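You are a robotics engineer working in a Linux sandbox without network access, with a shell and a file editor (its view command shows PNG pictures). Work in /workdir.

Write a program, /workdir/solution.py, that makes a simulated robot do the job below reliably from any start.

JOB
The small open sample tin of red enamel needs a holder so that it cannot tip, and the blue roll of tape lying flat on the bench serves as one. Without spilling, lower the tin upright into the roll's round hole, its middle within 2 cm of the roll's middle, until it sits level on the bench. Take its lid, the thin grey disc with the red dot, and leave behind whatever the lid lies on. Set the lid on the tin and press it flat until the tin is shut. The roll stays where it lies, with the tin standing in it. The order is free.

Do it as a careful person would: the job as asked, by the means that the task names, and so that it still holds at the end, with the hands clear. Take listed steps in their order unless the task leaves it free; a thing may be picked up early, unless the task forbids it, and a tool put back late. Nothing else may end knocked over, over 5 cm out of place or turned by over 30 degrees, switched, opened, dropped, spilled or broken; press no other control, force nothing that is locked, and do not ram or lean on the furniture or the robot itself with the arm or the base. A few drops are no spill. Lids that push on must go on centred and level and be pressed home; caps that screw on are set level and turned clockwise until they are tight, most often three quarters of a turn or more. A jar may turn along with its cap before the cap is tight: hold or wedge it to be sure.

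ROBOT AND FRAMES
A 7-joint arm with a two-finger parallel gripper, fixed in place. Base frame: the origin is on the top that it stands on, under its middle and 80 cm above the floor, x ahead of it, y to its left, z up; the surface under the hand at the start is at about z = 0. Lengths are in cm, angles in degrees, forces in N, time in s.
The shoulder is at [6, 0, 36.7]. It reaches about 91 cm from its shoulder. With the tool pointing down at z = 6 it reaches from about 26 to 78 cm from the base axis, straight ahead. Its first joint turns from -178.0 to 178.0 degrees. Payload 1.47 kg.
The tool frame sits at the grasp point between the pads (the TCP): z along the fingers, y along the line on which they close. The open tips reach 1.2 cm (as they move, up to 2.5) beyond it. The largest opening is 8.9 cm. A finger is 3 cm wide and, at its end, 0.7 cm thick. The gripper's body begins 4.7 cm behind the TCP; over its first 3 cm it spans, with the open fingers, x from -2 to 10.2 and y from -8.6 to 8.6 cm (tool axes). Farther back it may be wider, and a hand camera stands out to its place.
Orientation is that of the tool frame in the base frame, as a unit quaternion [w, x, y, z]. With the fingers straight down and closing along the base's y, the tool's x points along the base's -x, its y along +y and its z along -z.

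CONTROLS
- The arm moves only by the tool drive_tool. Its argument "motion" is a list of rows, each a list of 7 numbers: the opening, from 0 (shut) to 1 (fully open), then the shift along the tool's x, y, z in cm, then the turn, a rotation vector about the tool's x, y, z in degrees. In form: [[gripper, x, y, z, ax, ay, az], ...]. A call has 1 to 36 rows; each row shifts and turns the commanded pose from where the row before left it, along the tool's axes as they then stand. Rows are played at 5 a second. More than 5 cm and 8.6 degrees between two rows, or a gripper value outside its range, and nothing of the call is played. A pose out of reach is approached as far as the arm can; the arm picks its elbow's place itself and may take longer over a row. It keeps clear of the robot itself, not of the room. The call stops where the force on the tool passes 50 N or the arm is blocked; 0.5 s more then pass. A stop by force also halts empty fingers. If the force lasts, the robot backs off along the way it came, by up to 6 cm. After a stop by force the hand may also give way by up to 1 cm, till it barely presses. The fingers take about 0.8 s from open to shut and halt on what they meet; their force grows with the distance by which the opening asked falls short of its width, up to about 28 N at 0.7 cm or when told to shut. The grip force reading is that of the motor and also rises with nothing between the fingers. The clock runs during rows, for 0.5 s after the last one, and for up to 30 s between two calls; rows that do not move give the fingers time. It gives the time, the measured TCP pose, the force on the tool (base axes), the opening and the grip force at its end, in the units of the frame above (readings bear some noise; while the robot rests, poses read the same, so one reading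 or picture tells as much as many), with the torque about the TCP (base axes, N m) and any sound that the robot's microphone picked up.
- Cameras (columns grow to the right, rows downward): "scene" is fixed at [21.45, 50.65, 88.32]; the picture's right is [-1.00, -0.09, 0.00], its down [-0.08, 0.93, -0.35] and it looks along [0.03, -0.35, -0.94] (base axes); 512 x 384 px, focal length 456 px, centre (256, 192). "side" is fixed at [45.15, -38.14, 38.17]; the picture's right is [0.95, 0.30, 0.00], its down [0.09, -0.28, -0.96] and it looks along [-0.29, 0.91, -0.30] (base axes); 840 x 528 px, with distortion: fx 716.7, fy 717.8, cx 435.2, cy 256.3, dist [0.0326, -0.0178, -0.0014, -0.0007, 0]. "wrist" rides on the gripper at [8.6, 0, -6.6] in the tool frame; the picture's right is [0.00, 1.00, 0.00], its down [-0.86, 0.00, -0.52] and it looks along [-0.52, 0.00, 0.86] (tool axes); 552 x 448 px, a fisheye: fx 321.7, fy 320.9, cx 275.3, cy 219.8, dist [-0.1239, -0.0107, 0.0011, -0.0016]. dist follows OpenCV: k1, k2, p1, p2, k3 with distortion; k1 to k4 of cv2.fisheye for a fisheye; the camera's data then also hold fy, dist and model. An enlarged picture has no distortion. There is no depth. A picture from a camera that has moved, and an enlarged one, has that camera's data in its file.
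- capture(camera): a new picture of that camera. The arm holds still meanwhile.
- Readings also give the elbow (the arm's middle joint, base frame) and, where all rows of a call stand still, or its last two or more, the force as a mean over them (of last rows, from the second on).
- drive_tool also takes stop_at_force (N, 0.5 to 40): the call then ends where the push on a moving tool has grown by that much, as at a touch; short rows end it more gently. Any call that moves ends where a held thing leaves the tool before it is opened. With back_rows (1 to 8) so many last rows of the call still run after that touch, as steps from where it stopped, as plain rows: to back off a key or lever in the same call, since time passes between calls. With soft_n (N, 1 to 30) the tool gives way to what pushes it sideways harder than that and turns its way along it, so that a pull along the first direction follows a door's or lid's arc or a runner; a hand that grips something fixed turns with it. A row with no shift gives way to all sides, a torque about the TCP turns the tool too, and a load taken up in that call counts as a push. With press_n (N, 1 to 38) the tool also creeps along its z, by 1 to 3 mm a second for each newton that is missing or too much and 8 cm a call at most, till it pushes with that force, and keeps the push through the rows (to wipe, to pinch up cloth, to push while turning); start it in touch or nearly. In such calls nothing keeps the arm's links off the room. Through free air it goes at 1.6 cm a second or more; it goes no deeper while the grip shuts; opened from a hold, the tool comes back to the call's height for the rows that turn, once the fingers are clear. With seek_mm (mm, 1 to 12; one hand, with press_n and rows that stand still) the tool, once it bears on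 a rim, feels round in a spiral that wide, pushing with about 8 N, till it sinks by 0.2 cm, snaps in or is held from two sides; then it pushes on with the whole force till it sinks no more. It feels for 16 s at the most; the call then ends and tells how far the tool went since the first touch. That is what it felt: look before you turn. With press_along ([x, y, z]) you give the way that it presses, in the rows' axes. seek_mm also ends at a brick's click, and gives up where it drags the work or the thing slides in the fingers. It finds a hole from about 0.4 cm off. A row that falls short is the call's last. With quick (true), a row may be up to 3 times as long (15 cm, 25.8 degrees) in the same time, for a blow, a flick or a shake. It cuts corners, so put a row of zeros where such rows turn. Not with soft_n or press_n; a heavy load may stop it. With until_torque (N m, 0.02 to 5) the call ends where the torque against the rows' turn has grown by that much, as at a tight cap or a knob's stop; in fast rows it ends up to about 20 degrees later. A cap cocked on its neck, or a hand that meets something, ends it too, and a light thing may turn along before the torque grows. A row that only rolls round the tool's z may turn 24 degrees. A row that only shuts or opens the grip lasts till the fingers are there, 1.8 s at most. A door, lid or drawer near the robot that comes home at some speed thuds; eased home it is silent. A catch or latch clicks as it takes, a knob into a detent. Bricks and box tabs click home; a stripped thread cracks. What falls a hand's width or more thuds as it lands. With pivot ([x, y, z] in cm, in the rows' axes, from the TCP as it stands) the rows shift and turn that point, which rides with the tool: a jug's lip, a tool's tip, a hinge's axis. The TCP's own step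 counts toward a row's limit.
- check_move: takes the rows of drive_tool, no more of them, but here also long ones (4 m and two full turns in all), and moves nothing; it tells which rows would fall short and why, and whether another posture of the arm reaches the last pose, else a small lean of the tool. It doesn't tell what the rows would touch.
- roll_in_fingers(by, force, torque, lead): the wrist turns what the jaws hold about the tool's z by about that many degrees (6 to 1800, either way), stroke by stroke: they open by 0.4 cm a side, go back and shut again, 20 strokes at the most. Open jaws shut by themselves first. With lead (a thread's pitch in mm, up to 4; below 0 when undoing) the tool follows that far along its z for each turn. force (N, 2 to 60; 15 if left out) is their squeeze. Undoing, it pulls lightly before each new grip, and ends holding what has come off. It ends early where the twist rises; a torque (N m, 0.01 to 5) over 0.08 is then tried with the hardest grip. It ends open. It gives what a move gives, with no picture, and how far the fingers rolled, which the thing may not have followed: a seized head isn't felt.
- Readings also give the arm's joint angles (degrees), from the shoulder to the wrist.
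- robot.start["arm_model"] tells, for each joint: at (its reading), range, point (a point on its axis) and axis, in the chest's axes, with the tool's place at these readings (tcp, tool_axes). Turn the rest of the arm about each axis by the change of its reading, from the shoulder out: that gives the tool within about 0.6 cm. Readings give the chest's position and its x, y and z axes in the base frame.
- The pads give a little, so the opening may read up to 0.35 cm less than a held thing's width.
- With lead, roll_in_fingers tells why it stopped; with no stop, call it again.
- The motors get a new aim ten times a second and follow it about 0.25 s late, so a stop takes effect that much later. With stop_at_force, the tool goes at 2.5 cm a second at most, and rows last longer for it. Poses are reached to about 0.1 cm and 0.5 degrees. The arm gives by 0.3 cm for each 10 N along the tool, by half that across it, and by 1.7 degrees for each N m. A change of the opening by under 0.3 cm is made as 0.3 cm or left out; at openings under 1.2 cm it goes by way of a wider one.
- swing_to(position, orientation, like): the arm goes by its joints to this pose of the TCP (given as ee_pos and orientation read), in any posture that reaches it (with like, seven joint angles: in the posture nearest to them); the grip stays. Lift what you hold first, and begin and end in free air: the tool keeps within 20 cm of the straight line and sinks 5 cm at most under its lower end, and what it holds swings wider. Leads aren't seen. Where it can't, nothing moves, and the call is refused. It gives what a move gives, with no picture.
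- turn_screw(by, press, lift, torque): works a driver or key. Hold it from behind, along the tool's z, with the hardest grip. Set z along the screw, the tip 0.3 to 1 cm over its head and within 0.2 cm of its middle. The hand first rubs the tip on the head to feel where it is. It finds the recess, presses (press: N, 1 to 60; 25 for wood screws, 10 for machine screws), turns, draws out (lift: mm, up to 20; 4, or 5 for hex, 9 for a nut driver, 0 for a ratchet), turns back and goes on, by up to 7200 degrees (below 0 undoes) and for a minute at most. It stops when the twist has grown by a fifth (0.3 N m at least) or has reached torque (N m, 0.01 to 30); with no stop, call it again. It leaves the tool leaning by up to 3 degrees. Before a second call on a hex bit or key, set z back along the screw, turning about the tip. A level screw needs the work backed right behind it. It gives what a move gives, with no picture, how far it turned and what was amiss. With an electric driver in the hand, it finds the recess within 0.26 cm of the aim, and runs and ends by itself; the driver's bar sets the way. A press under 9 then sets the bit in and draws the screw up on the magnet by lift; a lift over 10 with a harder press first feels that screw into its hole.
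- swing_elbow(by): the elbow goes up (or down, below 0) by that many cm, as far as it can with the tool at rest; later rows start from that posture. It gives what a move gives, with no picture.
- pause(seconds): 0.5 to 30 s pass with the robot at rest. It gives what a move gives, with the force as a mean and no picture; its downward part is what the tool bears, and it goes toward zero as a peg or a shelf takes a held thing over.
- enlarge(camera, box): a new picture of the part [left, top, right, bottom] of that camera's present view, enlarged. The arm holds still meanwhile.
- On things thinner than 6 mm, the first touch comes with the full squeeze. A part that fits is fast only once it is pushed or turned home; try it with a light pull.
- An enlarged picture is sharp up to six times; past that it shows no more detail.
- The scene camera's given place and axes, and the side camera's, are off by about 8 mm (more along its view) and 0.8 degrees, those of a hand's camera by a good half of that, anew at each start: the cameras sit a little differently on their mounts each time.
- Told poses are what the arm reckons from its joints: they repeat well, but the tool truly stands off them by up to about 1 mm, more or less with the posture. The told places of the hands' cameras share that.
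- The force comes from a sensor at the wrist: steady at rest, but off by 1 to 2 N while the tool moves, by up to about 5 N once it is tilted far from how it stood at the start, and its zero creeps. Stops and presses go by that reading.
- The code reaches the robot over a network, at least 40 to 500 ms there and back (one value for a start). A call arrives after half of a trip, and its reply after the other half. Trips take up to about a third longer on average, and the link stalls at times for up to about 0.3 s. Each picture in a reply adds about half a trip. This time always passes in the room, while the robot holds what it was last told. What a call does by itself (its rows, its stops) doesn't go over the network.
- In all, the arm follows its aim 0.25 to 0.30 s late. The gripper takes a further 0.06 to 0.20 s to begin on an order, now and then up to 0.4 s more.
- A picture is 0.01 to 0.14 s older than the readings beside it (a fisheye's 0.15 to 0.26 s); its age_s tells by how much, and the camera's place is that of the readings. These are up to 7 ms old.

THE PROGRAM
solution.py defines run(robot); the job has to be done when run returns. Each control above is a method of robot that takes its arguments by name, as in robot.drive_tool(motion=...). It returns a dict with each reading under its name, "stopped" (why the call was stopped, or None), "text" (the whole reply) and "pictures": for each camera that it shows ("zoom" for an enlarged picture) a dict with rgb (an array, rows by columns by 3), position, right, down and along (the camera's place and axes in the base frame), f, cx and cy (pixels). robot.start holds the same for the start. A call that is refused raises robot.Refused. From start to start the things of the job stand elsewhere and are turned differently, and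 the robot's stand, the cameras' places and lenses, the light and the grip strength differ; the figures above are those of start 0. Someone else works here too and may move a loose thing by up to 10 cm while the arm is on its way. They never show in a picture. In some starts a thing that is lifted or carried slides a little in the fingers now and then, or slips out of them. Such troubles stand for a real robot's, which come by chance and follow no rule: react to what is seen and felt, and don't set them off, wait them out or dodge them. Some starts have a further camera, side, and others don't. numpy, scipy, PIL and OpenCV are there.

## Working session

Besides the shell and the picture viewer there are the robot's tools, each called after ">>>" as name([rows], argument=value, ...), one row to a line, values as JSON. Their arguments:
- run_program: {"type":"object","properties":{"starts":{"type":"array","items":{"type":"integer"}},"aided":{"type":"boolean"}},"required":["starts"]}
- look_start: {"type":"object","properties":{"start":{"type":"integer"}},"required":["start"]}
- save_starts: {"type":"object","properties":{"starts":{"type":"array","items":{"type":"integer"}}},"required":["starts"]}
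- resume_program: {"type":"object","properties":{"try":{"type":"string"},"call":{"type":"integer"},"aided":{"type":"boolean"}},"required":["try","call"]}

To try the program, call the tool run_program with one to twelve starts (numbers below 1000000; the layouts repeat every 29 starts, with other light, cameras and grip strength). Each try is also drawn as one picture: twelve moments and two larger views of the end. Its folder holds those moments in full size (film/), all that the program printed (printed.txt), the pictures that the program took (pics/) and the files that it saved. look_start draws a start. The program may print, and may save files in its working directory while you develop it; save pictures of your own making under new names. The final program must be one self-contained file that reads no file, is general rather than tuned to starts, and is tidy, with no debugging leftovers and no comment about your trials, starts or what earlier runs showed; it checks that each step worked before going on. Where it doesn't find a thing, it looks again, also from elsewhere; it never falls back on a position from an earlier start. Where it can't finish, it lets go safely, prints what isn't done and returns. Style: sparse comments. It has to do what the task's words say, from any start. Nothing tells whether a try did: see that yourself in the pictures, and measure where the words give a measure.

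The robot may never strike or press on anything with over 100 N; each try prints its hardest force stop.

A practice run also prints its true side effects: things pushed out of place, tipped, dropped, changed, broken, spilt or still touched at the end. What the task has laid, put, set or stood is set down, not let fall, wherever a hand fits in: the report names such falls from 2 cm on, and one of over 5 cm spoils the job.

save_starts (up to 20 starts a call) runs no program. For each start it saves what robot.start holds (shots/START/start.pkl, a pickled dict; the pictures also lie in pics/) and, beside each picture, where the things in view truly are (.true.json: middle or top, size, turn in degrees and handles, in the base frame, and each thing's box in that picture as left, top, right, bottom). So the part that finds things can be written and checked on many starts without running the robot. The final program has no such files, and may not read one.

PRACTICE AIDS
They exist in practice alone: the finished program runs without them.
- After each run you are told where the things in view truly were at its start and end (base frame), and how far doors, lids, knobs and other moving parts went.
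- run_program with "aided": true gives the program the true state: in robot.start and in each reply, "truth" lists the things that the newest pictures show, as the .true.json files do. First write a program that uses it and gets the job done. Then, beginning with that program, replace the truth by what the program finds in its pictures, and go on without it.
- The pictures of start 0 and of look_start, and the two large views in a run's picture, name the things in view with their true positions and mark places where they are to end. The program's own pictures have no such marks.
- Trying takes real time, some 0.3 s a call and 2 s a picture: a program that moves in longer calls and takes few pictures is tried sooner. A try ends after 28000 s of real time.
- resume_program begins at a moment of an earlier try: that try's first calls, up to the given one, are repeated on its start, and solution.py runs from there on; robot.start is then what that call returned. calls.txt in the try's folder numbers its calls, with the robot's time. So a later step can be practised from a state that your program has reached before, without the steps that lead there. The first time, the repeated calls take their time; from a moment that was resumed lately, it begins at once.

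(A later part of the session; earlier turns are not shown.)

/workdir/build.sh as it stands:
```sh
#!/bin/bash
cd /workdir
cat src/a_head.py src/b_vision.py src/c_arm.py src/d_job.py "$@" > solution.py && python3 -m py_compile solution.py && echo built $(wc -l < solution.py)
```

>>> run_program(starts=[227,228,229,230,231,239,248,250,253,254], aided=true)

```text
start 227: the program ran to its end; ended at 180 s after 93 calls; force stops 0; side effects: none; picture: runs/024_start227/film.png
truly, at the start (base frame, cm): small enamel tin middle [57.1, -18.6, 3.6], turned -69.0 degrees; paint bench middle [35.0, 15.0, -40.0], turned 0.0 degrees
truly, at the end (base frame, cm): small enamel tin middle [77.0, -13.1, 3.6], turned -59.0 degrees; paint bench middle [35.0, 15.0, -40.0], turned 0.0 degrees; lid middle [77.0, -13.2, 7.4], turned 7.0 degrees; masking tape middle [77.0, -13.1, 1.3], turned 0.0 degrees; dial middle [83.0, -25.0, 4.8], turned to 0.0 degrees (shut 0.0, open 355.0); kitchen timer middle [83.0, -25.0, 1.7], turned 0.0 degrees; bare batten middle [105.0, 3.6, 0.9], turned 88.0 degrees
truly, parts that move: dial turns from 0 (shut) to 355 (open) degrees: 0 at the start, 0 to 0 on the way, 0 at the end
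Done: the tin is shut and stands in the roll.

start 228: the program ran to its end; ended at 145 s after 95 calls; force stops 0; side effects: none; picture: runs/024_start228/film.png
truly, at the start (base frame, cm): small enamel tin middle [55.9, 24.5, 3.6], turned -6.0 degrees; paint bench middle [31.8, -17.7, -40.0], turned 135.0 degrees; masking tape middle [34.2, 27.9, 1.3], turned 135.0 degrees; spray cup middle [38.0, -15.9, 6.0], turned 135.0 degrees; lid middle [26.2, 44.5, 6.4], turned 135.0 degrees; dial middle [26.2, 44.5, 4.8], turned to 0.0 degrees (shut 0.0, open 355.0); kitchen timer middle [26.2, 44.5, 1.7], turned 135.0 degrees
truly, at the end (base frame, cm): small enamel tin middle [34.1, 27.8, 3.6], turned -5.0 degrees; paint bench middle [31.8, -17.7, -40.0], turned 135.0 degrees; lid middle [34.1, 27.8, 7.3], turned 101.0 degrees; masking tape middle [34.2, 27.9, 1.3], turned 135.0 degrees; dial middle [26.2, 44.5, 4.8], turned to 0.0 degrees (shut 0.0, open 355.0); kitchen timer middle [26.2, 44.5, 1.7], turned 135.0 degrees; spray cup middle [38.0, -15.9, 6.0], turned 135.0 degrees
truly, parts that move: dial turns from 0 (shut) to 355 (open) degrees: 0 at the start, 0 to 0 on the way, 0 at the end
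Done: the tin is shut and stands in the roll.

start 229: the program ran to its end; ended at 136 s after 95 calls; force stops 0; side effects: none; picture: runs/024_start229/film.png
truly, at the start (base frame, cm): small enamel tin middle [46.2, 3.3, 3.6], turned 104.0 degrees; paint bench middle [24.7, -17.7, -40.0], turned 135.0 degrees; water bottle cap middle [44.1, -25.7, 0.6], turned 135.0 degrees; spray cup middle [30.9, -15.9, 6.0], turned 135.0 degrees; paint can key middle [41.5, -39.3, 0.3], turned 174.0 degrees; stir stick middle [35.3, -44.3, 0.2], turned 125.0 degrees; dust sheet middle [15.9, -26.5, 0.0], its own corners [[88.0, -42.1, 0.0], [0.4, 45.6, 0.0], [-56.2, -11.0, 0.0], [31.5, -98.6, 0.0]], 100% lying open
truly, at the end (base frame, cm): small enamel tin middle [38.2, 21.3, 3.6], turned 103.0 degrees; paint bench middle [24.7, -17.7, -40.0], turned 135.0 degrees; lid middle [38.2, 21.3, 7.3], turned 63.0 degrees; masking tape middle [38.2, 21.4, 1.3], turned 135.0 degrees; dial middle [19.1, 44.5, 4.8], turned to 0.0 degrees (shut 0.0, open 355.0); kitchen timer middle [19.1, 44.5, 1.7], turned 135.0 degrees; spray cup middle [30.9, -15.9, 6.0], turned 135.0 degrees
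truly, parts that move: dial turns from 0 (shut) to 355 (open) degrees: 0 at the start, 0 to 0 on the way, 0 at the end
Done: the tin is shut and stands in the roll.

start 230: the program ran to its end; ended at 139 s after 89 calls; force stops 0; side effects: none; picture: runs/024_start230/film.png
truly, at the start (base frame, cm): small enamel tin middle [28.7, -35.1, 3.6], turned -65.0 degrees; paint bench middle [35.0, 15.0, -40.0], turned 0.0 degrees; masking tape middle [49.4, -26.1, 1.3], turned 0.0 degrees; spray cup middle [31.9, 9.3, 6.0], turned 0.0 degrees
truly, at the end (base frame, cm): small enamel tin middle [49.4, -26.0, 3.6], turned -64.0 degrees; paint bench middle [35.0, 15.0, -40.0], turned 0.0 degrees; lid middle [49.4, -26.0, 7.3], turned -37.0 degrees; masking tape middle [49.4, -26.1, 1.3], turned 0.0 degrees; spray cup middle [31.9, 9.3, 6.0], turned 0.0 degrees; dial middle [83.0, -25.0, 4.8], turned to 0.0 degrees (shut 0.0, open 355.0); kitchen timer middle [83.0, -25.0, 1.7], turned 0.0 degrees
truly, parts that move: dial turns from 0 (shut) to 355 (open) degrees: 0 at the start, 0 to 0 on the way, 0 at the end
Done: the tin is shut and stands in the roll.

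start 231: the program ran to its end; ended at 137 s after 96 calls; force stops 0; side effects: none; picture: runs/024_start231/film.png
truly, at the start (base frame, cm): small enamel tin middle [44.3, 9.3, 3.6], turned 158.0 degrees; paint bench middle [24.7, -17.7, -40.0], turned 135.0 degrees; masking tape middle [34.0, 21.0, 1.3], turned 135.0 degrees; spray cup middle [30.9, -15.9, 6.0], turned 135.0 degrees; lid middle [19.1, 44.5, 6.4], turned 135.0 degrees
truly, at the end (base frame, cm): small enamel tin middle [34.0, 21.0, 3.6], turned 156.0 degrees; paint bench middle [24.7, -17.7, -40.0], turned 135.0 degrees; lid middle [34.0, 21.0, 7.3], turned 73.0 degrees; masking tape middle [34.0, 21.0, 1.3], turned 135.0 degrees; dial middle [19.1, 44.5, 4.8], turned to 0.0 degrees (shut 0.0, open 355.0); kitchen timer middle [19.1, 44.5, 1.7], turned 135.0 degrees; spray cup middle [30.9, -15.9, 6.0], turned 135.0 degrees
truly, parts that move: dial turns from 0 (shut) to 355 (open) degrees: 0 at the start, 0 to 0 on the way, 0 at the end
Done: the tin is shut and stands in the roll.

start 239: the program ran to its end; ended at 147 s after 92 calls; force stops 0; side effects: none; picture: runs/024_start239/film.png
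truly, at the start (base frame, cm): small enamel tin middle [64.2, -24.0, 3.6], turned -101.0 degrees; paint bench middle [35.0, 15.0, -40.0], turned 0.0 degrees; spray cup middle [31.9, 9.3, 6.0], turned 0.0 degrees; dust sheet middle [35.0, 27.5, 0.0], its own corners [[-27.0, -12.5, 0.0], [97.0, -12.5, 0.0], [97.0, 67.5, 0.0], [-27.0, 67.5, 0.0]], 100% lying open; water bottle cap middle [15.6, 7.0, 0.6], turned 0.0 degrees; masking tape middle [81.6, -14.2, 1.3], turned 0.0 degrees
truly, at the end (base frame, cm): small enamel tin middle [81.6, -14.2, 3.6], turned -89.0 degrees; paint bench middle [35.0, 15.0, -40.0], turned 0.0 degrees; lid middle [81.6, -14.2, 7.4], turned 7.0 degrees; masking tape middle [81.6, -14.2, 1.3], turned 0.0 degrees; dial middle [83.0, -25.0, 4.8], turned to 0.0 degrees (shut 0.0, open 355.0); kitchen timer middle [83.0, -25.0, 1.7], turned 0.0 degrees; bare batten middle [105.0, 1.3, 0.9], turned 88.0 degrees; pencilled batten middle [114.0, 0.3, 0.9], turned 92.0 degrees
truly, parts that move: dial turns from 0 (shut) to 355 (open) degrees: 0 at the start, 0 to 0 on the way, 0 at the end
Done: the tin is shut and stands in the roll.

start 248: the program ran to its end; ended at 220 s after 117 calls; force stops 0; side effects: none; picture: runs/024_start248/film.png
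truly, at the start (base frame, cm): small enamel tin middle [36.6, -32.9, 3.6], turned 142.0 degrees; paint bench middle [35.0, 15.0, -40.0], turned 0.0 degrees
truly, at the end (base frame, cm): small enamel tin middle [73.9, -14.4, 3.6], turned 145.0 degrees; paint bench middle [35.0, 15.0, -40.0], turned 0.0 degrees; lid middle [73.9, -14.4, 7.4], turned -57.0 degrees; masking tape middle [73.9, -14.5, 1.3], turned 0.0 degrees; dial middle [83.0, -25.0, 4.8], turned to 0.0 degrees (shut 0.0, open 355.0); kitchen timer middle [83.0, -25.0, 1.7], turned 0.0 degrees; bare batten middle [105.0, -0.3, 0.9], turned 88.0 degrees
truly, parts that move: dial turns from 0 (shut) to 355 (open) degrees: 0 at the start, 0 to 0 on the way, 0 at the end
   # 30 move<hold_at<aim_at_tin<seat_lid 59.5 stopped in row 13: the held thing left the tool; the commanded pose is {}
Beginning the step again: the lid slipped out of the fingers.
Done: the tin is shut and stands in the roll.

start 250: the program ran to its end; ended at 135 s after 101 calls; force stops 0; side effects: none; picture: runs/024_start250/film.png
truly, at the start (base frame, cm): small enamel tin middle [43.8, 21.0, 3.6], turned 141.0 degrees; paint bench middle [28.3, -14.1, -40.0], turned 135.0 degrees; lid middle [22.6, 48.1, 6.4], turned 135.0 degrees; dial middle [22.6, 48.1, 4.8], turned to 0.0 degrees (shut 0.0, open 355.0); kitchen timer middle [22.6, 48.1, 1.7], turned 135.0 degrees; bare batten middle [-12.3, 44.3, 0.9], turned -137.0 degrees; masking tape middle [27.9, 39.3, 1.3], turned 135.0 degrees; pencilled batten middle [-18.0, 51.3, 0.9], turned -133.0 degrees; paint brush middle [-25.0, 57.0, 0.8], turned -132.0 degrees
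truly, at the end (base frame, cm): small enamel tin middle [27.9, 39.3, 3.6], turned 173.0 degrees; paint bench middle [28.3, -14.1, -40.0], turned 135.0 degrees; lid middle [27.9, 39.3, 7.3], turned 127.0 degrees; masking tape middle [27.9, 39.3, 1.3], turned 135.0 degrees; dial middle [22.6, 48.1, 4.8], turned to 0.0 degrees (shut 0.0, open 355.0); kitchen timer middle [22.6, 48.1, 1.7], turned 135.0 degrees; bare batten middle [-12.3, 44.3, 0.9], turned -137.0 degrees
truly, parts that move: dial turns from 0 (shut) to 355 (open) degrees: 0 at the start, 0 to 0 on the way, 0 at the end
Done: the tin is shut and stands in the roll.

start 253: the program ran to its end; ended at 134 s after 91 calls; force stops 0; side effects: none; picture: runs/024_start253/film.png
truly, at the start (base frame, cm): small enamel tin middle [29.3, 28.5, 3.6], turned 90.0 degrees; paint bench middle [28.3, -14.1, -40.0], turned 135.0 degrees; bare batten middle [-10.7, 45.8, 0.9], turned -137.0 degrees; pencilled batten middle [-16.4, 52.9, 0.9], turned -133.0 degrees; lid middle [22.6, 48.1, 6.4], turned 135.0 degrees; dial middle [22.6, 48.1, 4.8], turned to 0.0 degrees (shut 0.0, open 355.0); paint brush middle [-23.5, 58.5, 0.8], turned -132.0 degrees; kitchen timer middle [22.6, 48.1, 1.7], turned 135.0 degrees; sanding block middle [-22.1, 69.9, 1.5], turned -139.0 degrees
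truly, at the end (base frame, cm): small enamel tin middle [38.4, 43.5, 3.6], turned 90.0 degrees; paint bench middle [28.3, -14.1, -40.0], turned 135.0 degrees; lid middle [38.4, 43.5, 7.3], turned 106.0 degrees; masking tape middle [38.3, 43.4, 1.3], turned 135.0 degrees; dial middle [22.6, 48.1, 4.8], turned to 0.3 degrees (shut 0.0, open 355.0); kitchen timer middle [22.6, 48.1, 1.7], turned 135.0 degrees
truly, parts that move: dial turns from 0 (shut) to 355 (open) degrees: 0 at the start, 0 to 0.3 on the way, 0.3 at the end
Done: the tin is shut and stands in the roll.

start 254: the program ran to its end; ended at 142 s after 95 calls; force stops 0; side effects: none; picture: runs/024_start254/film.png
truly, at the start (base frame, cm): small enamel tin middle [59.4, -28.1, 3.6], turned -20.0 degrees; paint bench middle [35.0, 15.0, -40.0], turned 0.0 degrees; spray cup middle [31.9, 9.3, 6.0], turned 0.0 degrees; water bottle cap middle [15.6, 7.0, 0.6], turned 0.0 degrees
truly, at the end (base frame, cm): small enamel tin middle [72.1, -15.8, 3.6], turned -16.0 degrees; paint bench middle [35.0, 15.0, -40.0], turned 0.0 degrees; lid middle [72.1, -15.8, 7.4], turned -14.0 degrees; masking tape middle [72.2, -15.8, 1.3], turned 0.0 degrees; dial middle [83.0, -25.0, 4.8], turned to 0.0 degrees (shut 0.0, open 355.0); kitchen timer middle [83.0, -25.0, 1.7], turned 0.0 degrees; bare batten middle [105.0, -0.9, 0.9], turned 88.0 degrees
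truly, parts that move: dial turns from 0 (shut) to 355 (open) degrees: 0 at the start, 0 to 0 on the way, 0 at the end
Done: the tin is shut and stands in the roll.
```

```bash
cd /workdir; sed -n 30,75p runs/024_start248/trace.txt | cut -c1-230; python3 - <<'E'
import pickle
for r,n in (('024_start248',30),('020_start145',31),('020_start145',52)):
    log=pickle.load(open(f'runs/{r}/log.pkl','rb'))
    for c in log:
        if c[0]==n: print(r,len(c[2]['motion']),c[2]['motion'][5],c[3]['text'][:900]); print()
E
python3 dev/summ.py 024; grep -h -A1 "measure<aim_at_tin" runs/024_*/trace.txt | grep ">>" | cut -c1-80
```

```text
   >> measure lid C([ 82.93 -25.01   6.54] n[ 0.005 -0.003] 180) 
   >> look_closer ([ 82.941 -25.01    6.571] [0. 0. 1.]) 
20 jaws<take_lid 40.6 [82.73, -24.89, 10.57] F [1.0, -0.9, -0.8] w 8.28 0.1   | [0.13, 0.08, 0.06] [-23.3, 70.2, 9.0, 56.4, -15.6, 23.1, 8.1]
21 move<settle<take_lid 42.3 [82.76, -24.91, 9.54] F [1.1, -0.9, -0.8] w 8.28 0.0   | [0.13, 0.1, 0.06] [-23.1, 71.7, 8.8, 55.3, -15.6, 22.6, 8.1]
22 move<settle<take_lid 43.8 [82.78, -24.93, 9.42] F [1.1, -1.1, -0.7] w 8.28 0.0   | [0.15, 0.11, 0.08] [-23.1, 71.9, 8.8, 55.2, -15.6, 22.6, 8.1]
23 move<take_lid 45.9 [82.83, -24.92, 8.12] F [0.8, -1.2, -0.9] w 8.28 0.0   | [0.16, 0.05, 0.09] [-22.9, 74.1, 8.6, 53.3, -15.5, 22.3, 7.9]
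24 jaws<take_lid 47.3 [82.82, -24.92, 8.11] F [0.8, -1.1, -0.6] w 7.59 0.1   | [0.16, 0.07, 0.09] [-22.9, 74.1, 8.6, 53.4, -15.5, 22.2, 7.9]
25 jaws<grip<take_lid 48.6 [82.82, -24.92, 8.11] F [0.9, -0.9, -0.9] w 7.59 0.0   | [0.13, 0.07, 0.07] [-22.9, 74.1, 8.6, 53.4, -15.5, 22.2, 7.9]
26 jaws<grip<take_lid 50.7 [82.83, -25.02, 8.13] F [0.9, -1.0, -0.6] w 7.1 18.7   | [0.12, 0.07, 0.07] [-23.0, 74.1, 8.7, 53.3, -15.5, 22.3, 7.8]
      TRUE lid ([83.0, -25.1, 6.4], 0)
27 enlarge<measure<in_hand<grip<take_lid enlarge {'camera': 'wrist', 'box': [198, 247, 359, 408]}
   >> measure lid C([ 82.95 -25.11   6.53] n[ 0.005 -0.012] 180) 
   >> in_hand C([ 82.95 -25.11   6.53] n[ 0.005 -0.012] 180) [-0.705  0.053  1.439]
28 move<take_lid 53.7 [82.83, -24.95, 8.89] F [1.0, -1.2, -1.1] w 7.1 18.8   | [0.15, 0.08, 0.09] [-23.0, 72.8, 8.7, 54.3, -15.4, 22.5, 7.9]
      TRUE lid ([83.0, -25.0, 7.1], 0)
29 move<rise<hold_at<aim_at_tin<seat_lid 56.3 [82.84, -24.92, 12.6] F [1.2, -1.1, -1.1] w 7.1 18.2   | [0.14, 0.09, 0.07] [-23.3, 67.7, 9.1, 57.6, -15.1, 24.4, 7.8]
      TRUE lid ([83.0, -25.0, 10.8], 0)
30 move<hold_at<aim_at_tin<seat_lid 59.5 [61.66, -25.89, 12.65] F [0.7, -0.8, -1.0] w 6.63 0.0 stopped in row 13: the held thing left the tool; t  | [0.1, 0.05, 0.05] [-19.8, 34.8, -8.1, 120.3, -20.1, -6.4, 25.2]
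      TRUE lid ([65.4, -25.9, 0.2], 0)
31 jaws<let_go<let_go_safely 61.4 [61.7, -25.89, 12.63] F [0.6, -1.1, -0.9] w 8.05 0.1   | [0.13, 0.03, 0.08] [-19.8, 34.9, -8.0, 120.1, -20.1, -6.2, 25.2]
32 jaws<let_go<let_go_safely 62.9 [61.7, -25.89, 12.63] F [0.5, -0.9, -0.8] w 8.84 0.1   | [0.12, 0.02, 0.07] [-19.8, 34.9, -8.0, 120.1, -20.1, -6.2, 25.2]
33 move<rise<let_go_safely 64.3 [61.67, -25.89, 13.03] F [0.8, -0.9, -0.9] w 8.84 0.0   | [0.11, 0.05, 0.05] [-20.0, 34.2, -7.8, 120.4, -20.1, -5.7, 25.0]
34 move<rise<travel<study 66.0 [61.68, -25.91, 18.44] F [0.9, -0.7, -1.0] w 8.84 0.2   | [0.08, 0.07, 0.03] [-23.9, 26.1, -3.1, 121.5, -19.6, 1.4, 22.8]
35 move<travel<study 68.9 [58.04, -24.21, 18.41] F [-0.2, -0.1, -0.2] w 8.84 0.2   | [0.02, -0.03, 0.0] [-35.5, 29.8, 12.2, 101.7, -8.1, 49.5, 5.2]
36 capture<follow<study capture {'camera': 'wrist'}
   >> follow lid True 
37 enlarge<measure<study enlarge {'camera': 'wrist', 'box': [198, 10, 310, 121]}
   >> measure lid C([ 65.29 -25.87   0.4 ] n[-0.003  0.001] 180) 
38 move<travel<take_lid 72.7 [65.25, -25.88, 10.53] F [0.1, 0.0, 0.1] w 8.84 0.1   | [0.0, 0.02, 0.0] [-32.9, 51.0, 12.7, 79.9, -12.7, 50.4, -7.9]
39 enlarge<measure<look_closer<take_lid enlarge {'camera': 'wrist', 'box': [223, 146, 329, 252]}
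   >> measure lid C([ 65.37 -25.84   0.35] n[ 0.011 -0.003] 180) 
   >> look_closer ([ 65.33  -25.844   0.274] [0. 0. 1.]) 
40 jaws<take_lid 74.7 [65.24, -25.87, 10.52] F [0.1, -0.1, 0.1] w 8.35 0.1   | [0.0, 0.01, 0.0] [-33.0, 51.0, 12.8, 79.9, -12.8, 50.4, -8.3]
41 move<take_lid 78.5 [65.28, -25.9, 3.27] F [-0.3, 0.2, 0.1] w 8.35 0.1   | [-0.03, -0.04, -0.01] [-32.7, 59.8, 12.4, 77.2, -15.1, 44.6, -7.2]
42 move<settle<take_lid 80.0 [65.26, -25.91, 3.29] F [0.0, 0.3, -0.1] w 8.35 0.1   | [-0.05, 0.01, 0.0] [-32.7, 59.7, 12.4, 77.2, -15.1, 44.6, -7.2]
43 move<settle<take_lid 81.5 [65.26, -25.91, 3.29] F [0.1, 0.1, -0.1] w 8.35 0.1   | [-0.02, 0.01, 0.0] [-32.7, 59.7, 12.4, 77.2, -15.1, 44.6, -7.2]
44 move<settle<take_lid 82.9 [65.38, -25.81, 3.28] F [-0.2, -0.2, -0.1] w 8.35 0.1   | [0.03, -0.03, 0.0] [-32.5, 59.9, 12.4, 76.9, -15.1, 44.7, -7.1]
45 jaws<take_lid 84.4 [65.37, -25.81, 3.27] F [-0.2, -0.1, 0.2] w 7.56 0.0   | [0.0, -0.03, 0.0] [-32.5, 59.9, 12.4, 76.9, -15.1, 44.7, -7.1]
46 move<take_lid 88.5 [65.41, -25.85, 1.67] F [-0.5, 0.1, 0.3] w 7.56 0.1 stopped in row 16: the force on the tool changed b  | [-0.04, -0.05, 0.0] [-32.2, 62.0, 11.9, 75.7, -15.2, 43.7, -7.1]
47 move<take_lid 90.0 [65.32, -25.81, 1.88] F [-0.3, -0.3, 0.1] w 7.56 0.1   | [0.05, -0.04, 0.0] [-32.3, 61.6, 12.0, 76.3, -15.1, 43.6, -7.1]
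48 jaws<take_lid 91.2 [65.32, -25.81, 1.88] F [-0.2, -0.1, -0.1] w 7.56 0.0   | [0.01, -0.03, 0.0] [-32.3, 61.6, 12.0, 76.3, -15.1, 43.6, -7.1]
49 jaws<grip<take_lid 92.5 [65.32, -25.81, 1.88] F [-0.2, 0.0, 0.0] w 7.56 0.0   | [0.0, -0.02, 0.0] [-32.3, 61.6, 12.0, 76.3, -15.1, 43.6, -7.1]
50 jaws<grip<take_lid 94.8 [65.33, -25.81, 1.89] F [-0.1, 0.0, 0.5] w 7.03 17.9   | [0.01, -0.02, -0.01] [-32.3, 61.6, 12.0, 76.3, -15.1, 43.6, -7.1]
      TRUE lid ([65.4, -25.8, 0.2], 0)
51 enlarge<measure<in_hand<grip<take_lid enlarge {'camera': 'wrist', 'box': [197, 224, 365, 392]}
   >> measure lid C([ 65.36 -25.84   0.3 ] n[0.005 0.001] 180) 
024_start248 31 [0.7440811724915446, -1.4900468361372947, 0.7985178114531307, -0.8953104643415128, -0.5555572806835948, 0.0, 0.9246025835121574] t: 59.5
ee_pos: [61.66, -25.89, 12.65]
orientation: [0.069, 0.931, -0.248, 0.26]
force: [0.7, -0.8, -1.0]
wrist_torque: [0.1, 0.05, 0.05]
gripper_width: 6.63
grip_force: 0.0
joint angles: [-19.8, 34.8, -8.1, 120.3, -20.1, -6.4, 25.2]
elbow: [25.5, -7.8, 57.79]
joints allow a turn about the tool's z of: [230.0, -250.0]
chest position: [0.0, 0.0, 36.7]
chest axes: [[1.0, 0.0, 0.0], [0.0, 1.0, 0.0], [0.0, 0.0, 1.0]]
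stopped in row 13: the held thing left the tool; the commanded pose is now the measured one

020_start145 23 [0.7440811724915446, -1.2850509642421122, 1.3710667896491204, 0.0, 0.0, 0.0, 2.3184659232988682] t: 51.0
ee_pos: [30.09, 25.71, 12.34]
orientation: [0.0, 0.934, 0.357, 0.0]
force: [0.5, -0.2, -0.1]
wrist_torque: [0.02, 0.09, 0.01]
gripper_width: 6.63
grip_force: 0.1
joint angles: [50.2, 3.8, -3.3, 153.4, 0.6, 22.8, 4.5]
elbow: [10.81, 5.3, 65.59]
joints allow a turn about the tool's z of: [170.0, -180.0]
chest position: [0.01, -0.01, 36.7]
chest axes: [[1.0, 0.0001, 0.0], [-0.0001, 1.0, 0.0], [0.0, 0.0, 1.0]]
stopped in row 14: the held thing left the tool; the commanded pose is now the measured one

020_start145 15 [0.7440811724915446, 0.0, 0.0, -0.9000147776303855, 0.0, 0.0, 0.0] t: 81.2
ee_pos: [28.95, 28.82, 11.46]
orientation: [0.001, 0.9, 0.436, 0.0]
force: [0.1, 0.2, -0.8]
wrist_torque: [-0.04, 0.02, 0.02]
gripper_width: 6.6
grip_force: 0.1
joint angles: [50.8, 7.9, 0.7, 150.1, -0.4, 21.9, 0.2]
elbow: [11.79, 7.21, 65.01]
joints allow a turn about the tool's z of: [180.0, -180.0]
chest position: [0.01, -0.01, 36.7]
chest axes: [[1.0, 0.0, 0.0], [0.0, 1.0, 0.0], [0.0, 0.0, 1.0]]
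stopped in row 11: the held thing left the tool; the commanded pose is now the measured one

024_start227  fit0.007 T snap@23 T F2.6 | hand 1.4 1.5 1.4 -2.0 -2.0 -2.0 -2.0 -2.0
024_start228  fit0.026 T snap@23 T F3.0 | hand 1.5 1.5 1.4 -1.9 -1.9 -1.9 -1.9 -1.9
024_start229  fit0.024 T snap@24 T F2.3 | hand 1.3 1.3 1.3 -2.0 -2.0 -2.0 -2.1 -2.0
024_start230  fit0.010 T snap@24 T F2.6 | hand 1.5 1.5 1.6 -1.9 -1.9 -1.9 -1.9 -1.9
024_start231  fit0.006 T snap@26 T F2.5 | hand 1.3 1.3 1.3 -1.9 -1.9 -1.8 -1.8 -1.8
024_start239  fit0.011 T snap@20 T F2.3 | hand 1.5 1.5 1.5 -1.8 -1.8 -1.7 -1.8 -1.7
024_start248  fit0.011 T snap@21 T F2.7 | hand 1.4 1.6 1.6 1.6 -1.9 -1.8 -1.9 -1.8 -1.8
024_start250  fit0.015 T snap@25 F T F2.6 | hand 1.4 1.4 1.4 -2.0 -2.0 -2.0 -2.0 -2.0 -2.0 -2.0 -1.9
024_start253  fit0.007 T snap@26 T F2.7 | hand 1.4 1.5 1.5 -1.9 -0.0 -0.1 -0.1 -0.0
024_start254  fit0.017 T snap@20 T F2.4 | hand 1.4 1.3 1.3 -2.0 -2.0 -1.9 -2.0 -2.0
   >> measure tin C([ 57.15 -18.56   6.75] n[0. 0.] 180) 
   >> measure tin C([ 57.15 -18.58   6.75] n[0. 0.] 93) 
   >> measure tin C([55.96 24.44  6.75] n[0. 0.] 180) 
   >> measure tin C([56.04 24.33  6.75] n[0. 0.] 52) 
   >> measure tin C([46.14  3.37  6.75] n[0. 0.] 180) 
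   >> measure tin C([46.17  3.35  6.75] n[0. 0.] 53) 
   >> measure tin C([ 28.64 -35.03   6.75] n[0. 0.] 180) 
   >> measure tin C([ 28.65 -35.02   6.75] n[0. 0.] 90) 
   >> measure tin C([44.2   9.34  6.75] n[0. 0.] 180) 
   >> measure tin C([44.19  9.34  6.75] n[0. 0.] 57) 
   >> measure tin C([ 64.13 -24.05   6.75] n[0. 0.] 90) 
   >> measure tin C([ 36.5  -32.89   6.75] n[0. 0.] 180) 
   >> measure tin C([ 36.52 -32.89   6.75] n[0. 0.] 50) 
   >> measure tin C([43.8  21.11  6.75] n[0. 0.] 172) 
   >> measure tin C([43.8  21.08  6.75] n[0. 0.] 48) 
   >> measure tin C([29.28 28.33  6.75] n[0. 0.] 180) 
   >> measure tin C([29.29 28.34  6.75] n[0. 0.] 53) 
   >> measure tin C([ 59.42 -28.17   6.75] n[0. 0.] 180) 
   >> measure tin C([ 59.41 -28.19   6.75] n[0. 0.] 93) 
```

```bash
cd /workdir; ./build.sh; cp -r src old/src_v8; cp solution.py old/solution_v8_clean.py; md5sum solution.py; grep -nE "truth|open\(|pickle|INJECT|_SPY|import " solution.py
```

```text
built 957
33e4c4bca845803b173b5821b184a9bc  solution.py
5:from collections import namedtuple
6:from functools import cached_property
8:import cv2
9:import numpy as np
10:from scipy.ndimage import gaussian_filter1d, map_coordinates
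11:from scipy.optimize import least_squares
12:from scipy.spatial.transform import Rotation
```

>>> run_program(starts=[261,262,263,264,265,266,267,268,269,270,271,272])

```text
start 261: the program ran to its end; ended at 266 s after 148 calls; force stops 0; side effects: none; picture: runs/025_start261/film.png
truly, at the start (base frame, cm): small enamel tin middle [38.7, 17.7, 3.6], turned 118.0 degrees; paint bench middle [28.3, -14.1, -40.0], turned 135.0 degrees; lid middle [22.6, 48.1, 6.4], turned 135.0 degrees; dial middle [22.6, 48.1, 4.8], turned to 0.0 degrees (shut 0.0, open 355.0); kitchen timer middle [22.6, 48.1, 1.7], turned 135.0 degrees; masking tape middle [42.6, 35.8, 1.3], turned 135.0 degrees
truly, at the end (base frame, cm): small enamel tin middle [42.6, 35.9, 3.6], turned 113.0 degrees; paint bench middle [28.3, -14.1, -40.0], turned 135.0 degrees; lid middle [42.6, 35.9, 7.3], turned 83.0 degrees; masking tape middle [42.6, 35.8, 1.3], turned 135.0 degrees; dial middle [22.6, 48.1, 4.8], turned to 0.0 degrees (shut 0.0, open 355.0); kitchen timer middle [22.6, 48.1, 1.7], turned 135.0 degrees
truly, parts that move: dial turns from 0 (shut) to 355 (open) degrees: 0 at the start, 0 to 0 on the way, 0 at the end
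Beginning the step again: the tin has slid to the fingertips.
Beginning the step again: the tin has slid to the fingertips.
Done: the tin is shut and stands in the roll.

start 262: the program ran to its end; ended at 178 s after 94 calls; force stops 0; side effects: none; picture: runs/025_start262/film.png
truly, at the start (base frame, cm): small enamel tin middle [31.8, 30.7, 3.6], turned 33.0 degrees; paint bench middle [28.3, -14.1, -40.0], turned 135.0 degrees; lid middle [22.6, 48.1, 6.4], turned 135.0 degrees; dial middle [22.6, 48.1, 4.8], turned to 0.0 degrees (shut 0.0, open 355.0); kitchen timer middle [22.6, 48.1, 1.7], turned 135.0 degrees; bare batten middle [-18.1, 38.5, 0.9], turned -137.0 degrees; pencilled batten middle [-23.8, 45.5, 0.9], turned -133.0 degrees
truly, at the end (base frame, cm): small enamel tin middle [50.7, 34.0, 3.6], turned 35.0 degrees; paint bench middle [28.3, -14.1, -40.0], turned 135.0 degrees; lid middle [50.7, 34.0, 7.3], turned 116.0 degrees; masking tape middle [50.7, 34.0, 1.3], turned 135.0 degrees; dial middle [22.6, 48.1, 4.8], turned to 0.0 degrees (shut 0.0, open 355.0); kitchen timer middle [22.6, 48.1, 1.7], turned 135.0 degrees
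truly, parts that move: dial turns from 0 (shut) to 355 (open) degrees: 0 at the start, 0 to 0 on the way, 0 at the end
Done: the tin is shut and stands in the roll.

start 263: the program ran to its end; ended at 162 s after 96 calls; force stops 0; side effects: none; picture: runs/025_start263/film.png
truly, at the start (base frame, cm): small enamel tin middle [67.7, 12.6, 3.6], turned 42.0 degrees; paint bench middle [28.3, -14.1, -40.0], turned 135.0 degrees; spray cup middle [34.5, -12.3, 6.0], turned 135.0 degrees; masking tape middle [37.2, 24.7, 1.3], turned 135.0 degrees; water bottle cap middle [47.6, -22.2, 0.6], turned 135.0 degrees
truly, at the end (base frame, cm): small enamel tin middle [37.2, 24.6, 3.6], turned 45.0 degrees; paint bench middle [28.3, -14.1, -40.0], turned 135.0 degrees; lid middle [37.2, 24.6, 7.3], turned 76.0 degrees; masking tape middle [37.2, 24.7, 1.3], turned 135.0 degrees; dial middle [22.6, 48.1, 4.8], turned to 0.0 degrees (shut 0.0, open 355.0); kitchen timer middle [22.6, 48.1, 1.7], turned 135.0 degrees; spray cup middle [34.5, -12.3, 6.0], turned 135.0 degrees
truly, parts that move: dial turns from 0 (shut) to 355 (open) degrees: 0 at the start, 0 to 0 on the way, 0 at the end
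Done: the tin is shut and stands in the roll.

start 264: the program ran to its end; ended at 169 s after 96 calls; force stops 0; side effects: none; picture: runs/025_start264/film.png
truly, at the start (base frame, cm): small enamel tin middle [62.9, 13.3, 3.6], turned -143.0 degrees; paint bench middle [28.3, -14.1, -40.0], turned 135.0 degrees; masking tape middle [43.5, 22.4, 1.3], turned 135.0 degrees; spray cup middle [34.5, -12.3, 6.0], turned 135.0 degrees
truly, at the end (base frame, cm): small enamel tin middle [43.5, 22.3, 3.6], turned -145.0 degrees; paint bench middle [28.3, -14.1, -40.0], turned 135.0 degrees; lid middle [43.5, 22.3, 7.3], turned 76.0 degrees; masking tape middle [43.5, 22.4, 1.3], turned 135.0 degrees; dial middle [22.6, 48.1, 4.8], turned to 0.0 degrees (shut 0.0, open 355.0); spray cup middle [34.5, -12.3, 6.0], turned 135.0 degrees; kitchen timer middle [22.6, 48.1, 1.7], turned 135.0 degrees
truly, parts that move: dial turns from 0 (shut) to 355 (open) degrees: 0 at the start, 0 to 0 on the way, 0 at the end
Done: the tin is shut and stands in the roll.

start 265: the program ran to its end; ended at 129 s after 90 calls; force stops 0; side effects: none; picture: runs/025_start265/film.png
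truly, at the start (base frame, cm): small enamel tin middle [42.6, 25.3, 3.6], turned -96.0 degrees; paint bench middle [28.3, -14.1, -40.0], turned 135.0 degrees; spray cup middle [34.5, -12.3, 6.0], turned 135.0 degrees; masking tape middle [25.9, 32.3, 1.3], turned 135.0 degrees; water bottle cap middle [47.6, -22.2, 0.6], turned 135.0 degrees
truly, at the end (base frame, cm): small enamel tin middle [25.8, 32.2, 3.6], turned -98.0 degrees; paint bench middle [28.3, -14.1, -40.0], turned 135.0 degrees; lid middle [25.8, 32.2, 7.4], turned 90.0 degrees; masking tape middle [25.9, 32.3, 1.3], turned 135.0 degrees; dial middle [22.6, 48.1, 4.8], turned to 0.0 degrees (shut 0.0, open 355.0); kitchen timer middle [22.6, 48.1, 1.7], turned 135.0 degrees; bare batten middle [-10.2, 46.4, 0.9], turned -137.0 degrees; spray cup middle [34.5, -12.3, 6.0], turned 135.0 degrees
truly, parts that move: dial turns from 0 (shut) to 355 (open) degrees: 0 at the start, 0 to 0 on the way, 0 at the end
Done: the tin is shut and stands in the roll.

start 266: the program ran to its end; ended at 139 s after 95 calls; force stops 0; side effects: none; picture: runs/025_start266/film.png
truly, at the start (base frame, cm): small enamel tin middle [47.4, 32.2, 3.6], turned 166.0 degrees; paint bench middle [28.3, -21.2, -40.0], turned 135.0 degrees; lid middle [22.6, 41.0, 6.4], turned 135.0 degrees; dial middle [22.6, 41.0, 4.8], turned to 0.0 degrees (shut 0.0, open 355.0); kitchen timer middle [22.6, 41.0, 1.7], turned 135.0 degrees; bare batten middle [-11.7, 37.8, 0.9], turned -137.0 degrees; pencilled batten middle [-17.3, 44.9, 0.9], turned -133.0 degrees; masking tape middle [31.9, 24.3, 1.3], turned 135.0 degrees; paint brush middle [-24.4, 50.6, 0.8], turned -132.0 degrees
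truly, at the end (base frame, cm): small enamel tin middle [31.8, 24.2, 3.6], turned 167.0 degrees; paint bench middle [28.3, -21.2, -40.0], turned 135.0 degrees; lid middle [31.8, 24.2, 7.3], turned 105.0 degrees; masking tape middle [31.9, 24.3, 1.3], turned 135.0 degrees; dial middle [22.6, 41.0, 4.8], turned to 0.0 degrees (shut 0.0, open 355.0); kitchen timer middle [22.6, 41.0, 1.7], turned 135.0 degrees; spray cup middle [34.5, -19.4, 6.0], turned 135.0 degrees
truly, parts that move: dial turns from 0 (shut) to 355 (open) degrees: 0 at the start, 0 to 0 on the way, 0 at the end
Done: the tin is shut and stands in the roll.

start 267: the program ran to its end; ended at 317 s after 215 calls; force stops 0; side effects: none; picture: runs/025_start267/film.png
truly, at the start (base frame, cm): small enamel tin middle [69.1, 12.7, 3.6], turned 30.0 degrees; paint bench middle [28.3, -14.1, -40.0], turned 135.0 degrees; masking tape middle [31.6, 40.5, 1.3], turned 135.0 degrees; lid middle [22.6, 48.1, 6.4], turned 135.0 degrees; dial middle [22.6, 48.1, 4.8], turned to 0.0 degrees (shut 0.0, open 355.0); kitchen timer middle [22.6, 48.1, 1.7], turned 135.0 degrees
truly, at the end (base frame, cm): small enamel tin middle [31.6, 40.5, 3.6], turned 41.0 degrees; paint bench middle [28.3, -14.1, -40.0], turned 135.0 degrees; lid middle [31.6, 40.5, 7.3], turned 80.0 degrees; masking tape middle [31.6, 40.5, 1.3], turned 135.0 degrees; dial middle [22.6, 48.1, 4.8], turned to 0.0 degrees (shut 0.0, open 355.0); kitchen timer middle [22.6, 48.1, 1.7], turned 135.0 degrees; bare batten middle [-9.1, 47.4, 0.9], turned -137.0 degrees
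truly, parts that move: dial turns from 0 (shut) to 355 (open) degrees: 0 at the start, 0 to 0 on the way, 0 at the end
Beginning the step again: the tin slipped out of the fingers.
Beginning the step again: the tin has slid to the fingertips.
Beginning the step again: the tin slipped out of the fingers.
Beginning the step again: the tin slipped out of the fingers.
Beginning the step again: the tin slipped out of the fingers.
Done: the tin is shut and stands in the roll.

start 268: the program ran to its end; ended at 150 s after 99 calls; force stops 0; side effects: none; picture: runs/025_start268/film.png
truly, at the start (base frame, cm): small enamel tin middle [64.2, -24.0, 3.6], turned -101.0 degrees; paint bench middle [35.0, 15.0, -40.0], turned 0.0 degrees; spray cup middle [31.9, 9.3, 6.0], turned 0.0 degrees
truly, at the end (base frame, cm): small enamel tin middle [81.6, -14.2, 3.6], turned -89.0 degrees; paint bench middle [35.0, 15.0, -40.0], turned 0.0 degrees; lid middle [81.6, -14.2, 7.4], turned 6.0 degrees; masking tape middle [81.6, -14.2, 1.3], turned 0.0 degrees; dial middle [83.0, -25.0, 4.8], turned to 0.0 degrees (shut 0.0, open 355.0); kitchen timer middle [83.0, -25.0, 1.7], turned 0.0 degrees; bare batten middle [105.0, 1.3, 0.9], turned 88.0 degrees; pencilled batten middle [114.0, 0.3, 0.9], turned 92.0 degrees
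truly, parts that move: dial turns from 0 (shut) to 355 (open) degrees: 0 at the start, 0 to 0 on the way, 0 at the end
Done: the tin is shut and stands in the roll.

start 269: the program ran to its end; ended at 154 s after 97 calls; force stops 0; side effects: none; picture: runs/025_start269/film.png
truly, at the start (base frame, cm): small enamel tin middle [71.3, 12.3, 3.6], turned -158.0 degrees; paint bench middle [28.3, -14.1, -40.0], turned 135.0 degrees; lid middle [22.6, 48.1, 6.4], turned 135.0 degrees; dial middle [22.6, 48.1, 4.8], turned to 0.0 degrees (shut 0.0, open 355.0); kitchen timer middle [22.6, 48.1, 1.7], turned 135.0 degrees; masking tape middle [44.0, 24.9, 1.3], turned 135.0 degrees
truly, at the end (base frame, cm): small enamel tin middle [44.0, 24.8, 3.6], turned -160.0 degrees; paint bench middle [28.3, -14.1, -40.0], turned 135.0 degrees; lid middle [44.0, 24.8, 7.3], turned 73.0 degrees; masking tape middle [44.0, 24.9, 1.3], turned 135.0 degrees; dial middle [22.6, 48.1, 4.8], turned to 0.0 degrees (shut 0.0, open 355.0); kitchen timer middle [22.6, 48.1, 1.7], turned 135.0 degrees; spray cup middle [34.5, -12.3, 6.0], turned 135.0 degrees
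truly, parts that move: dial turns from 0 (shut) to 355 (open) degrees: 0 at the start, 0 to 0 on the way, 0 at the end
Done: the tin is shut and stands in the roll.

start 270: the program ran to its end; ended at 171 s after 93 calls; force stops 0; side effects: none; picture: runs/025_start270/film.png
truly, at the start (base frame, cm): small enamel tin middle [44.2, 4.9, 3.6], turned -41.0 degrees; paint bench middle [24.7, -17.7, -40.0], turned 135.0 degrees; spray cup middle [30.9, -15.9, 6.0], turned 135.0 degrees; water bottle cap middle [44.1, -25.7, 0.6], turned 135.0 degrees; paint can key middle [41.5, -39.3, 0.3], turned 174.0 degrees
truly, at the end (base frame, cm): small enamel tin middle [24.2, 54.2, 3.6], turned -40.0 degrees; paint bench middle [24.7, -17.7, -40.0], turned 135.0 degrees; lid middle [24.2, 54.2, 7.3], turned 63.0 degrees; dial middle [19.1, 44.5, 4.8], turned to 0.0 degrees (shut 0.0, open 355.0); masking tape middle [24.3, 54.2, 1.3], turned 135.0 degrees; kitchen timer middle [19.1, 44.5, 1.7], turned 135.0 degrees; bare batten middle [-12.7, 43.8, 0.9], turned -137.0 degrees
truly, parts that move: dial turns from 0 (shut) to 355 (open) degrees: 0 at the start, 0 to 0 on the way, 0 at the end
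Done: the tin is shut and stands in the roll.

start 271: the program ran to its end; ended at 198 s after 138 calls; force stops 0; side effects: none; picture: runs/025_start271/film.png
truly, at the start (base frame, cm): small enamel tin middle [59.8, 10.3, 3.6], turned 77.0 degrees; paint bench middle [31.8, -17.7, -40.0], turned 135.0 degrees; lid middle [26.2, 44.5, 6.4], turned 135.0 degrees; dial middle [26.2, 44.5, 4.8], turned to 0.0 degrees (shut 0.0, open 355.0); kitchen timer middle [26.2, 44.5, 1.7], turned 135.0 degrees; bare batten middle [-5.9, 43.6, 0.9], turned -137.0 degrees; masking tape middle [41.8, 17.2, 1.3], turned 135.0 degrees
truly, at the end (base frame, cm): small enamel tin middle [41.7, 17.1, 3.6], turned 87.0 degrees; paint bench middle [31.8, -17.7, -40.0], turned 135.0 degrees; lid middle [41.7, 17.1, 7.3], turned 96.0 degrees; masking tape middle [41.8, 17.2, 1.3], turned 135.0 degrees; dial middle [26.2, 44.5, 4.8], turned to 0.0 degrees (shut 0.0, open 355.0); spray cup middle [38.0, -15.9, 6.0], turned 135.0 degrees; kitchen timer middle [26.2, 44.5, 1.7], turned 135.0 degrees
truly, parts that move: dial turns from 0 (shut) to 355 (open) degrees: 0 at the start, 0 to 0 on the way, 0 at the end
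Beginning the step again: the tin slipped out of the fingers.
Beginning the step again: the tin slipped out of the fingers.
Done: the tin is shut and stands in the roll.

start 272: the program ran to its end; ended at 140 s after 92 calls; force stops 0; side effects: none; picture: runs/025_start272/film.png
truly, at the start (base frame, cm): small enamel tin middle [51.7, 19.6, 3.6], turned 61.0 degrees; paint bench middle [28.3, -14.1, -40.0], turned 135.0 degrees; spray cup middle [34.5, -12.3, 6.0], turned 135.0 degrees; water bottle cap middle [47.6, -22.2, 0.6], turned 135.0 degrees
truly, at the end (base frame, cm): small enamel tin middle [38.1, 33.1, 3.6], turned 63.0 degrees; paint bench middle [28.3, -14.1, -40.0], turned 135.0 degrees; lid middle [38.1, 33.1, 7.3], turned 90.0 degrees; masking tape middle [38.1, 33.2, 1.3], turned 135.0 degrees; dial middle [22.6, 48.1, 4.8], turned to 0.0 degrees (shut 0.0, open 355.0); kitchen timer middle [22.6, 48.1, 1.7], turned 135.0 degrees; spray cup middle [34.5, -12.3, 6.0], turned 135.0 degrees
truly, parts that move: dial turns from 0 (shut) to 355 (open) degrees: 0 at the start, 0 to 0 on the way, 0 at the end
Done: the tin is shut and stands in the roll.
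```

View /workdir/runs/025_start267/film.png

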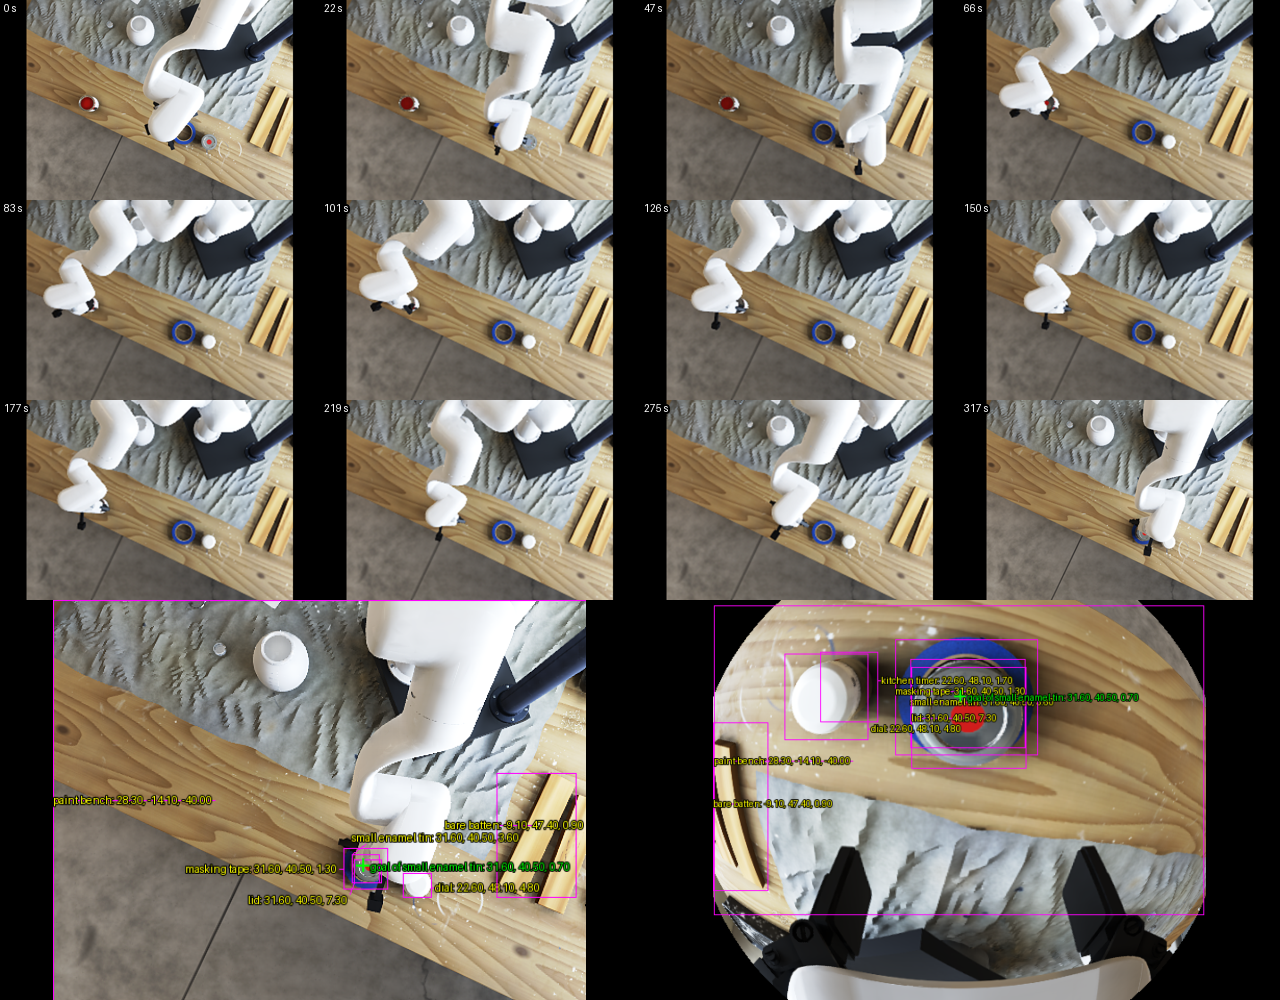

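```bash
cd /workdir; python3 - <<'E'
import json,glob,os,numpy as np
for s in (267,271):
    print(s)
    for f in sorted(glob.glob(f'runs/025_start{s}/pics/*.json'))[18:]:
        j=json.load(open(f))
        if 'scene' in f or 'side' in f: continue
        p=np.array(j['position']); r=np.array(j['right']); a=np.array([-r[1],r[0],0])
        print('  ',os.path.basename(f)[:-5],np.round(p-8.6*a-[0,0,6.6],1))
E
```

```text
267
   053_zoom [69.2 12.7 12.6]
   081_wrist [29.6 37.2 17. ]
   082_zoom [29.6 37.2 17. ]
   086_wrist [65.3 11.9 18.7]
   087_zoom [65.2 11.9 18.7]
   089_zoom [69.2 12.7 11.4]
   098_zoom [69.2 12.7  5.5]
   100_zoom [69.2 12.6  9. ]
   112_wrist [29.5 37.1 17.1]
   113_zoom [29.5 37.2 17.1]
   116_wrist [62.7 13.7 18.5]
   117_zoom [62.7 13.7 18.5]
   120_zoom [65.3 15.2 11.3]
   128_zoom [65.2 15.2  5.5]
   130_zoom [65.2 15.2  9.1]
   131_zoom [65.2 15.2  9.1]
   140_wrist [29.6 37.2 17. ]
   141_zoom [29.6 37.2 17. ]
   144_wrist [61.4 14.2 18.5]
   145_zoom [61.4 14.2 18.5]
   147_zoom [65.3 15.1 11.2]
   153_zoom [65.3 15.2  5.5]
   155_zoom [65.3 15.2  9. ]
   165_wrist [29.8 37.3 17.3]
   166_zoom [29.8 37.3 17.3]
   170_wrist [49.2 23.  18.1]
   171_zoom [49.2 23.  18.1]
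   173_zoom [53.  24.6 10.7]
   179_zoom [53.2 24.8  5.4]
   181_zoom [53.2 24.8  8.9]
   190_wrist [29.7 37.2 17.2]
   191_zoom [29.7 37.2 17.2]
   194_wrist [46.8 25.1 18.4]
   195_zoom [46.8 25.1 18.4]
   198_zoom [49.7 27.5 11.1]
   203_zoom [49.6 27.5  5.5]
   205_zoom [49.6 27.5  9.1]
   214_wrist [29.7 37.2 17.1]
   215_zoom [29.7 37.2 17.1]
   219_wrist [43.1 27.8 18.4]
   220_zoom [43.1 27.8 18.4]
   222_zoom [46.  30.3 11.1]
   227_zoom [46.  30.3  5.4]
   229_zoom [46.  30.3  8.9]
   232_zoom [39.9 34.5  8.9]
   235_zoom [31.7 40.6  9.4]
   236_zoom [31.7 40.6  9.4]
   242_zoom [31.8 40.6  5.8]
   248_wrist [29.6 37.3 18.5]
   249_zoom [29.6 37.3 18.5]
   250_zoom [29.7 37.3 18.4]
271
   053_zoom [60.  10.4 12.5]
   076_wrist [37.2 16.5 17.1]
   077_zoom [37.2 16.5 17.1]
   081_wrist [55.9  9.6 18.7]
   082_zoom [55.9  9.6 18.7]
   084_zoom [59.9 10.5 11.1]
   093_zoom [60.  10.6  5.6]
   103_wrist [38.3 15.6 17. ]
   104_zoom [38.3 15.6 17. ]
   108_wrist [56.2  9.9 18.5]
   109_zoom [56.2  9.9 18.5]
   111_zoom [60.  10.6 11.2]
   117_zoom [60.1 10.6  5.5]
   119_zoom [60.  10.6  9. ]
   129_wrist [38.4 15.6 17. ]
   130_zoom [38.4 15.6 17. ]
   133_wrist [54.6 10.5 18.4]
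   134_zoom [54.6 10.5 18.4]
   137_zoom [58.  11.2 11.1]
   142_zoom [57.9 11.2  5.6]
   145_zoom [58.  11.2  9.1]
   147_zoom [51.3 13.6  9.2]
   149_zoom [41.8 17.3  9.2]
   150_zoom [41.8 17.3  9.2]
   155_zoom [41.8 17.2  5.6]
   162_wrist [38.4 15.7 18.4]
   163_zoom [38.4 15.7 18.4]
   164_zoom [38.4 15.7 18.4]
```

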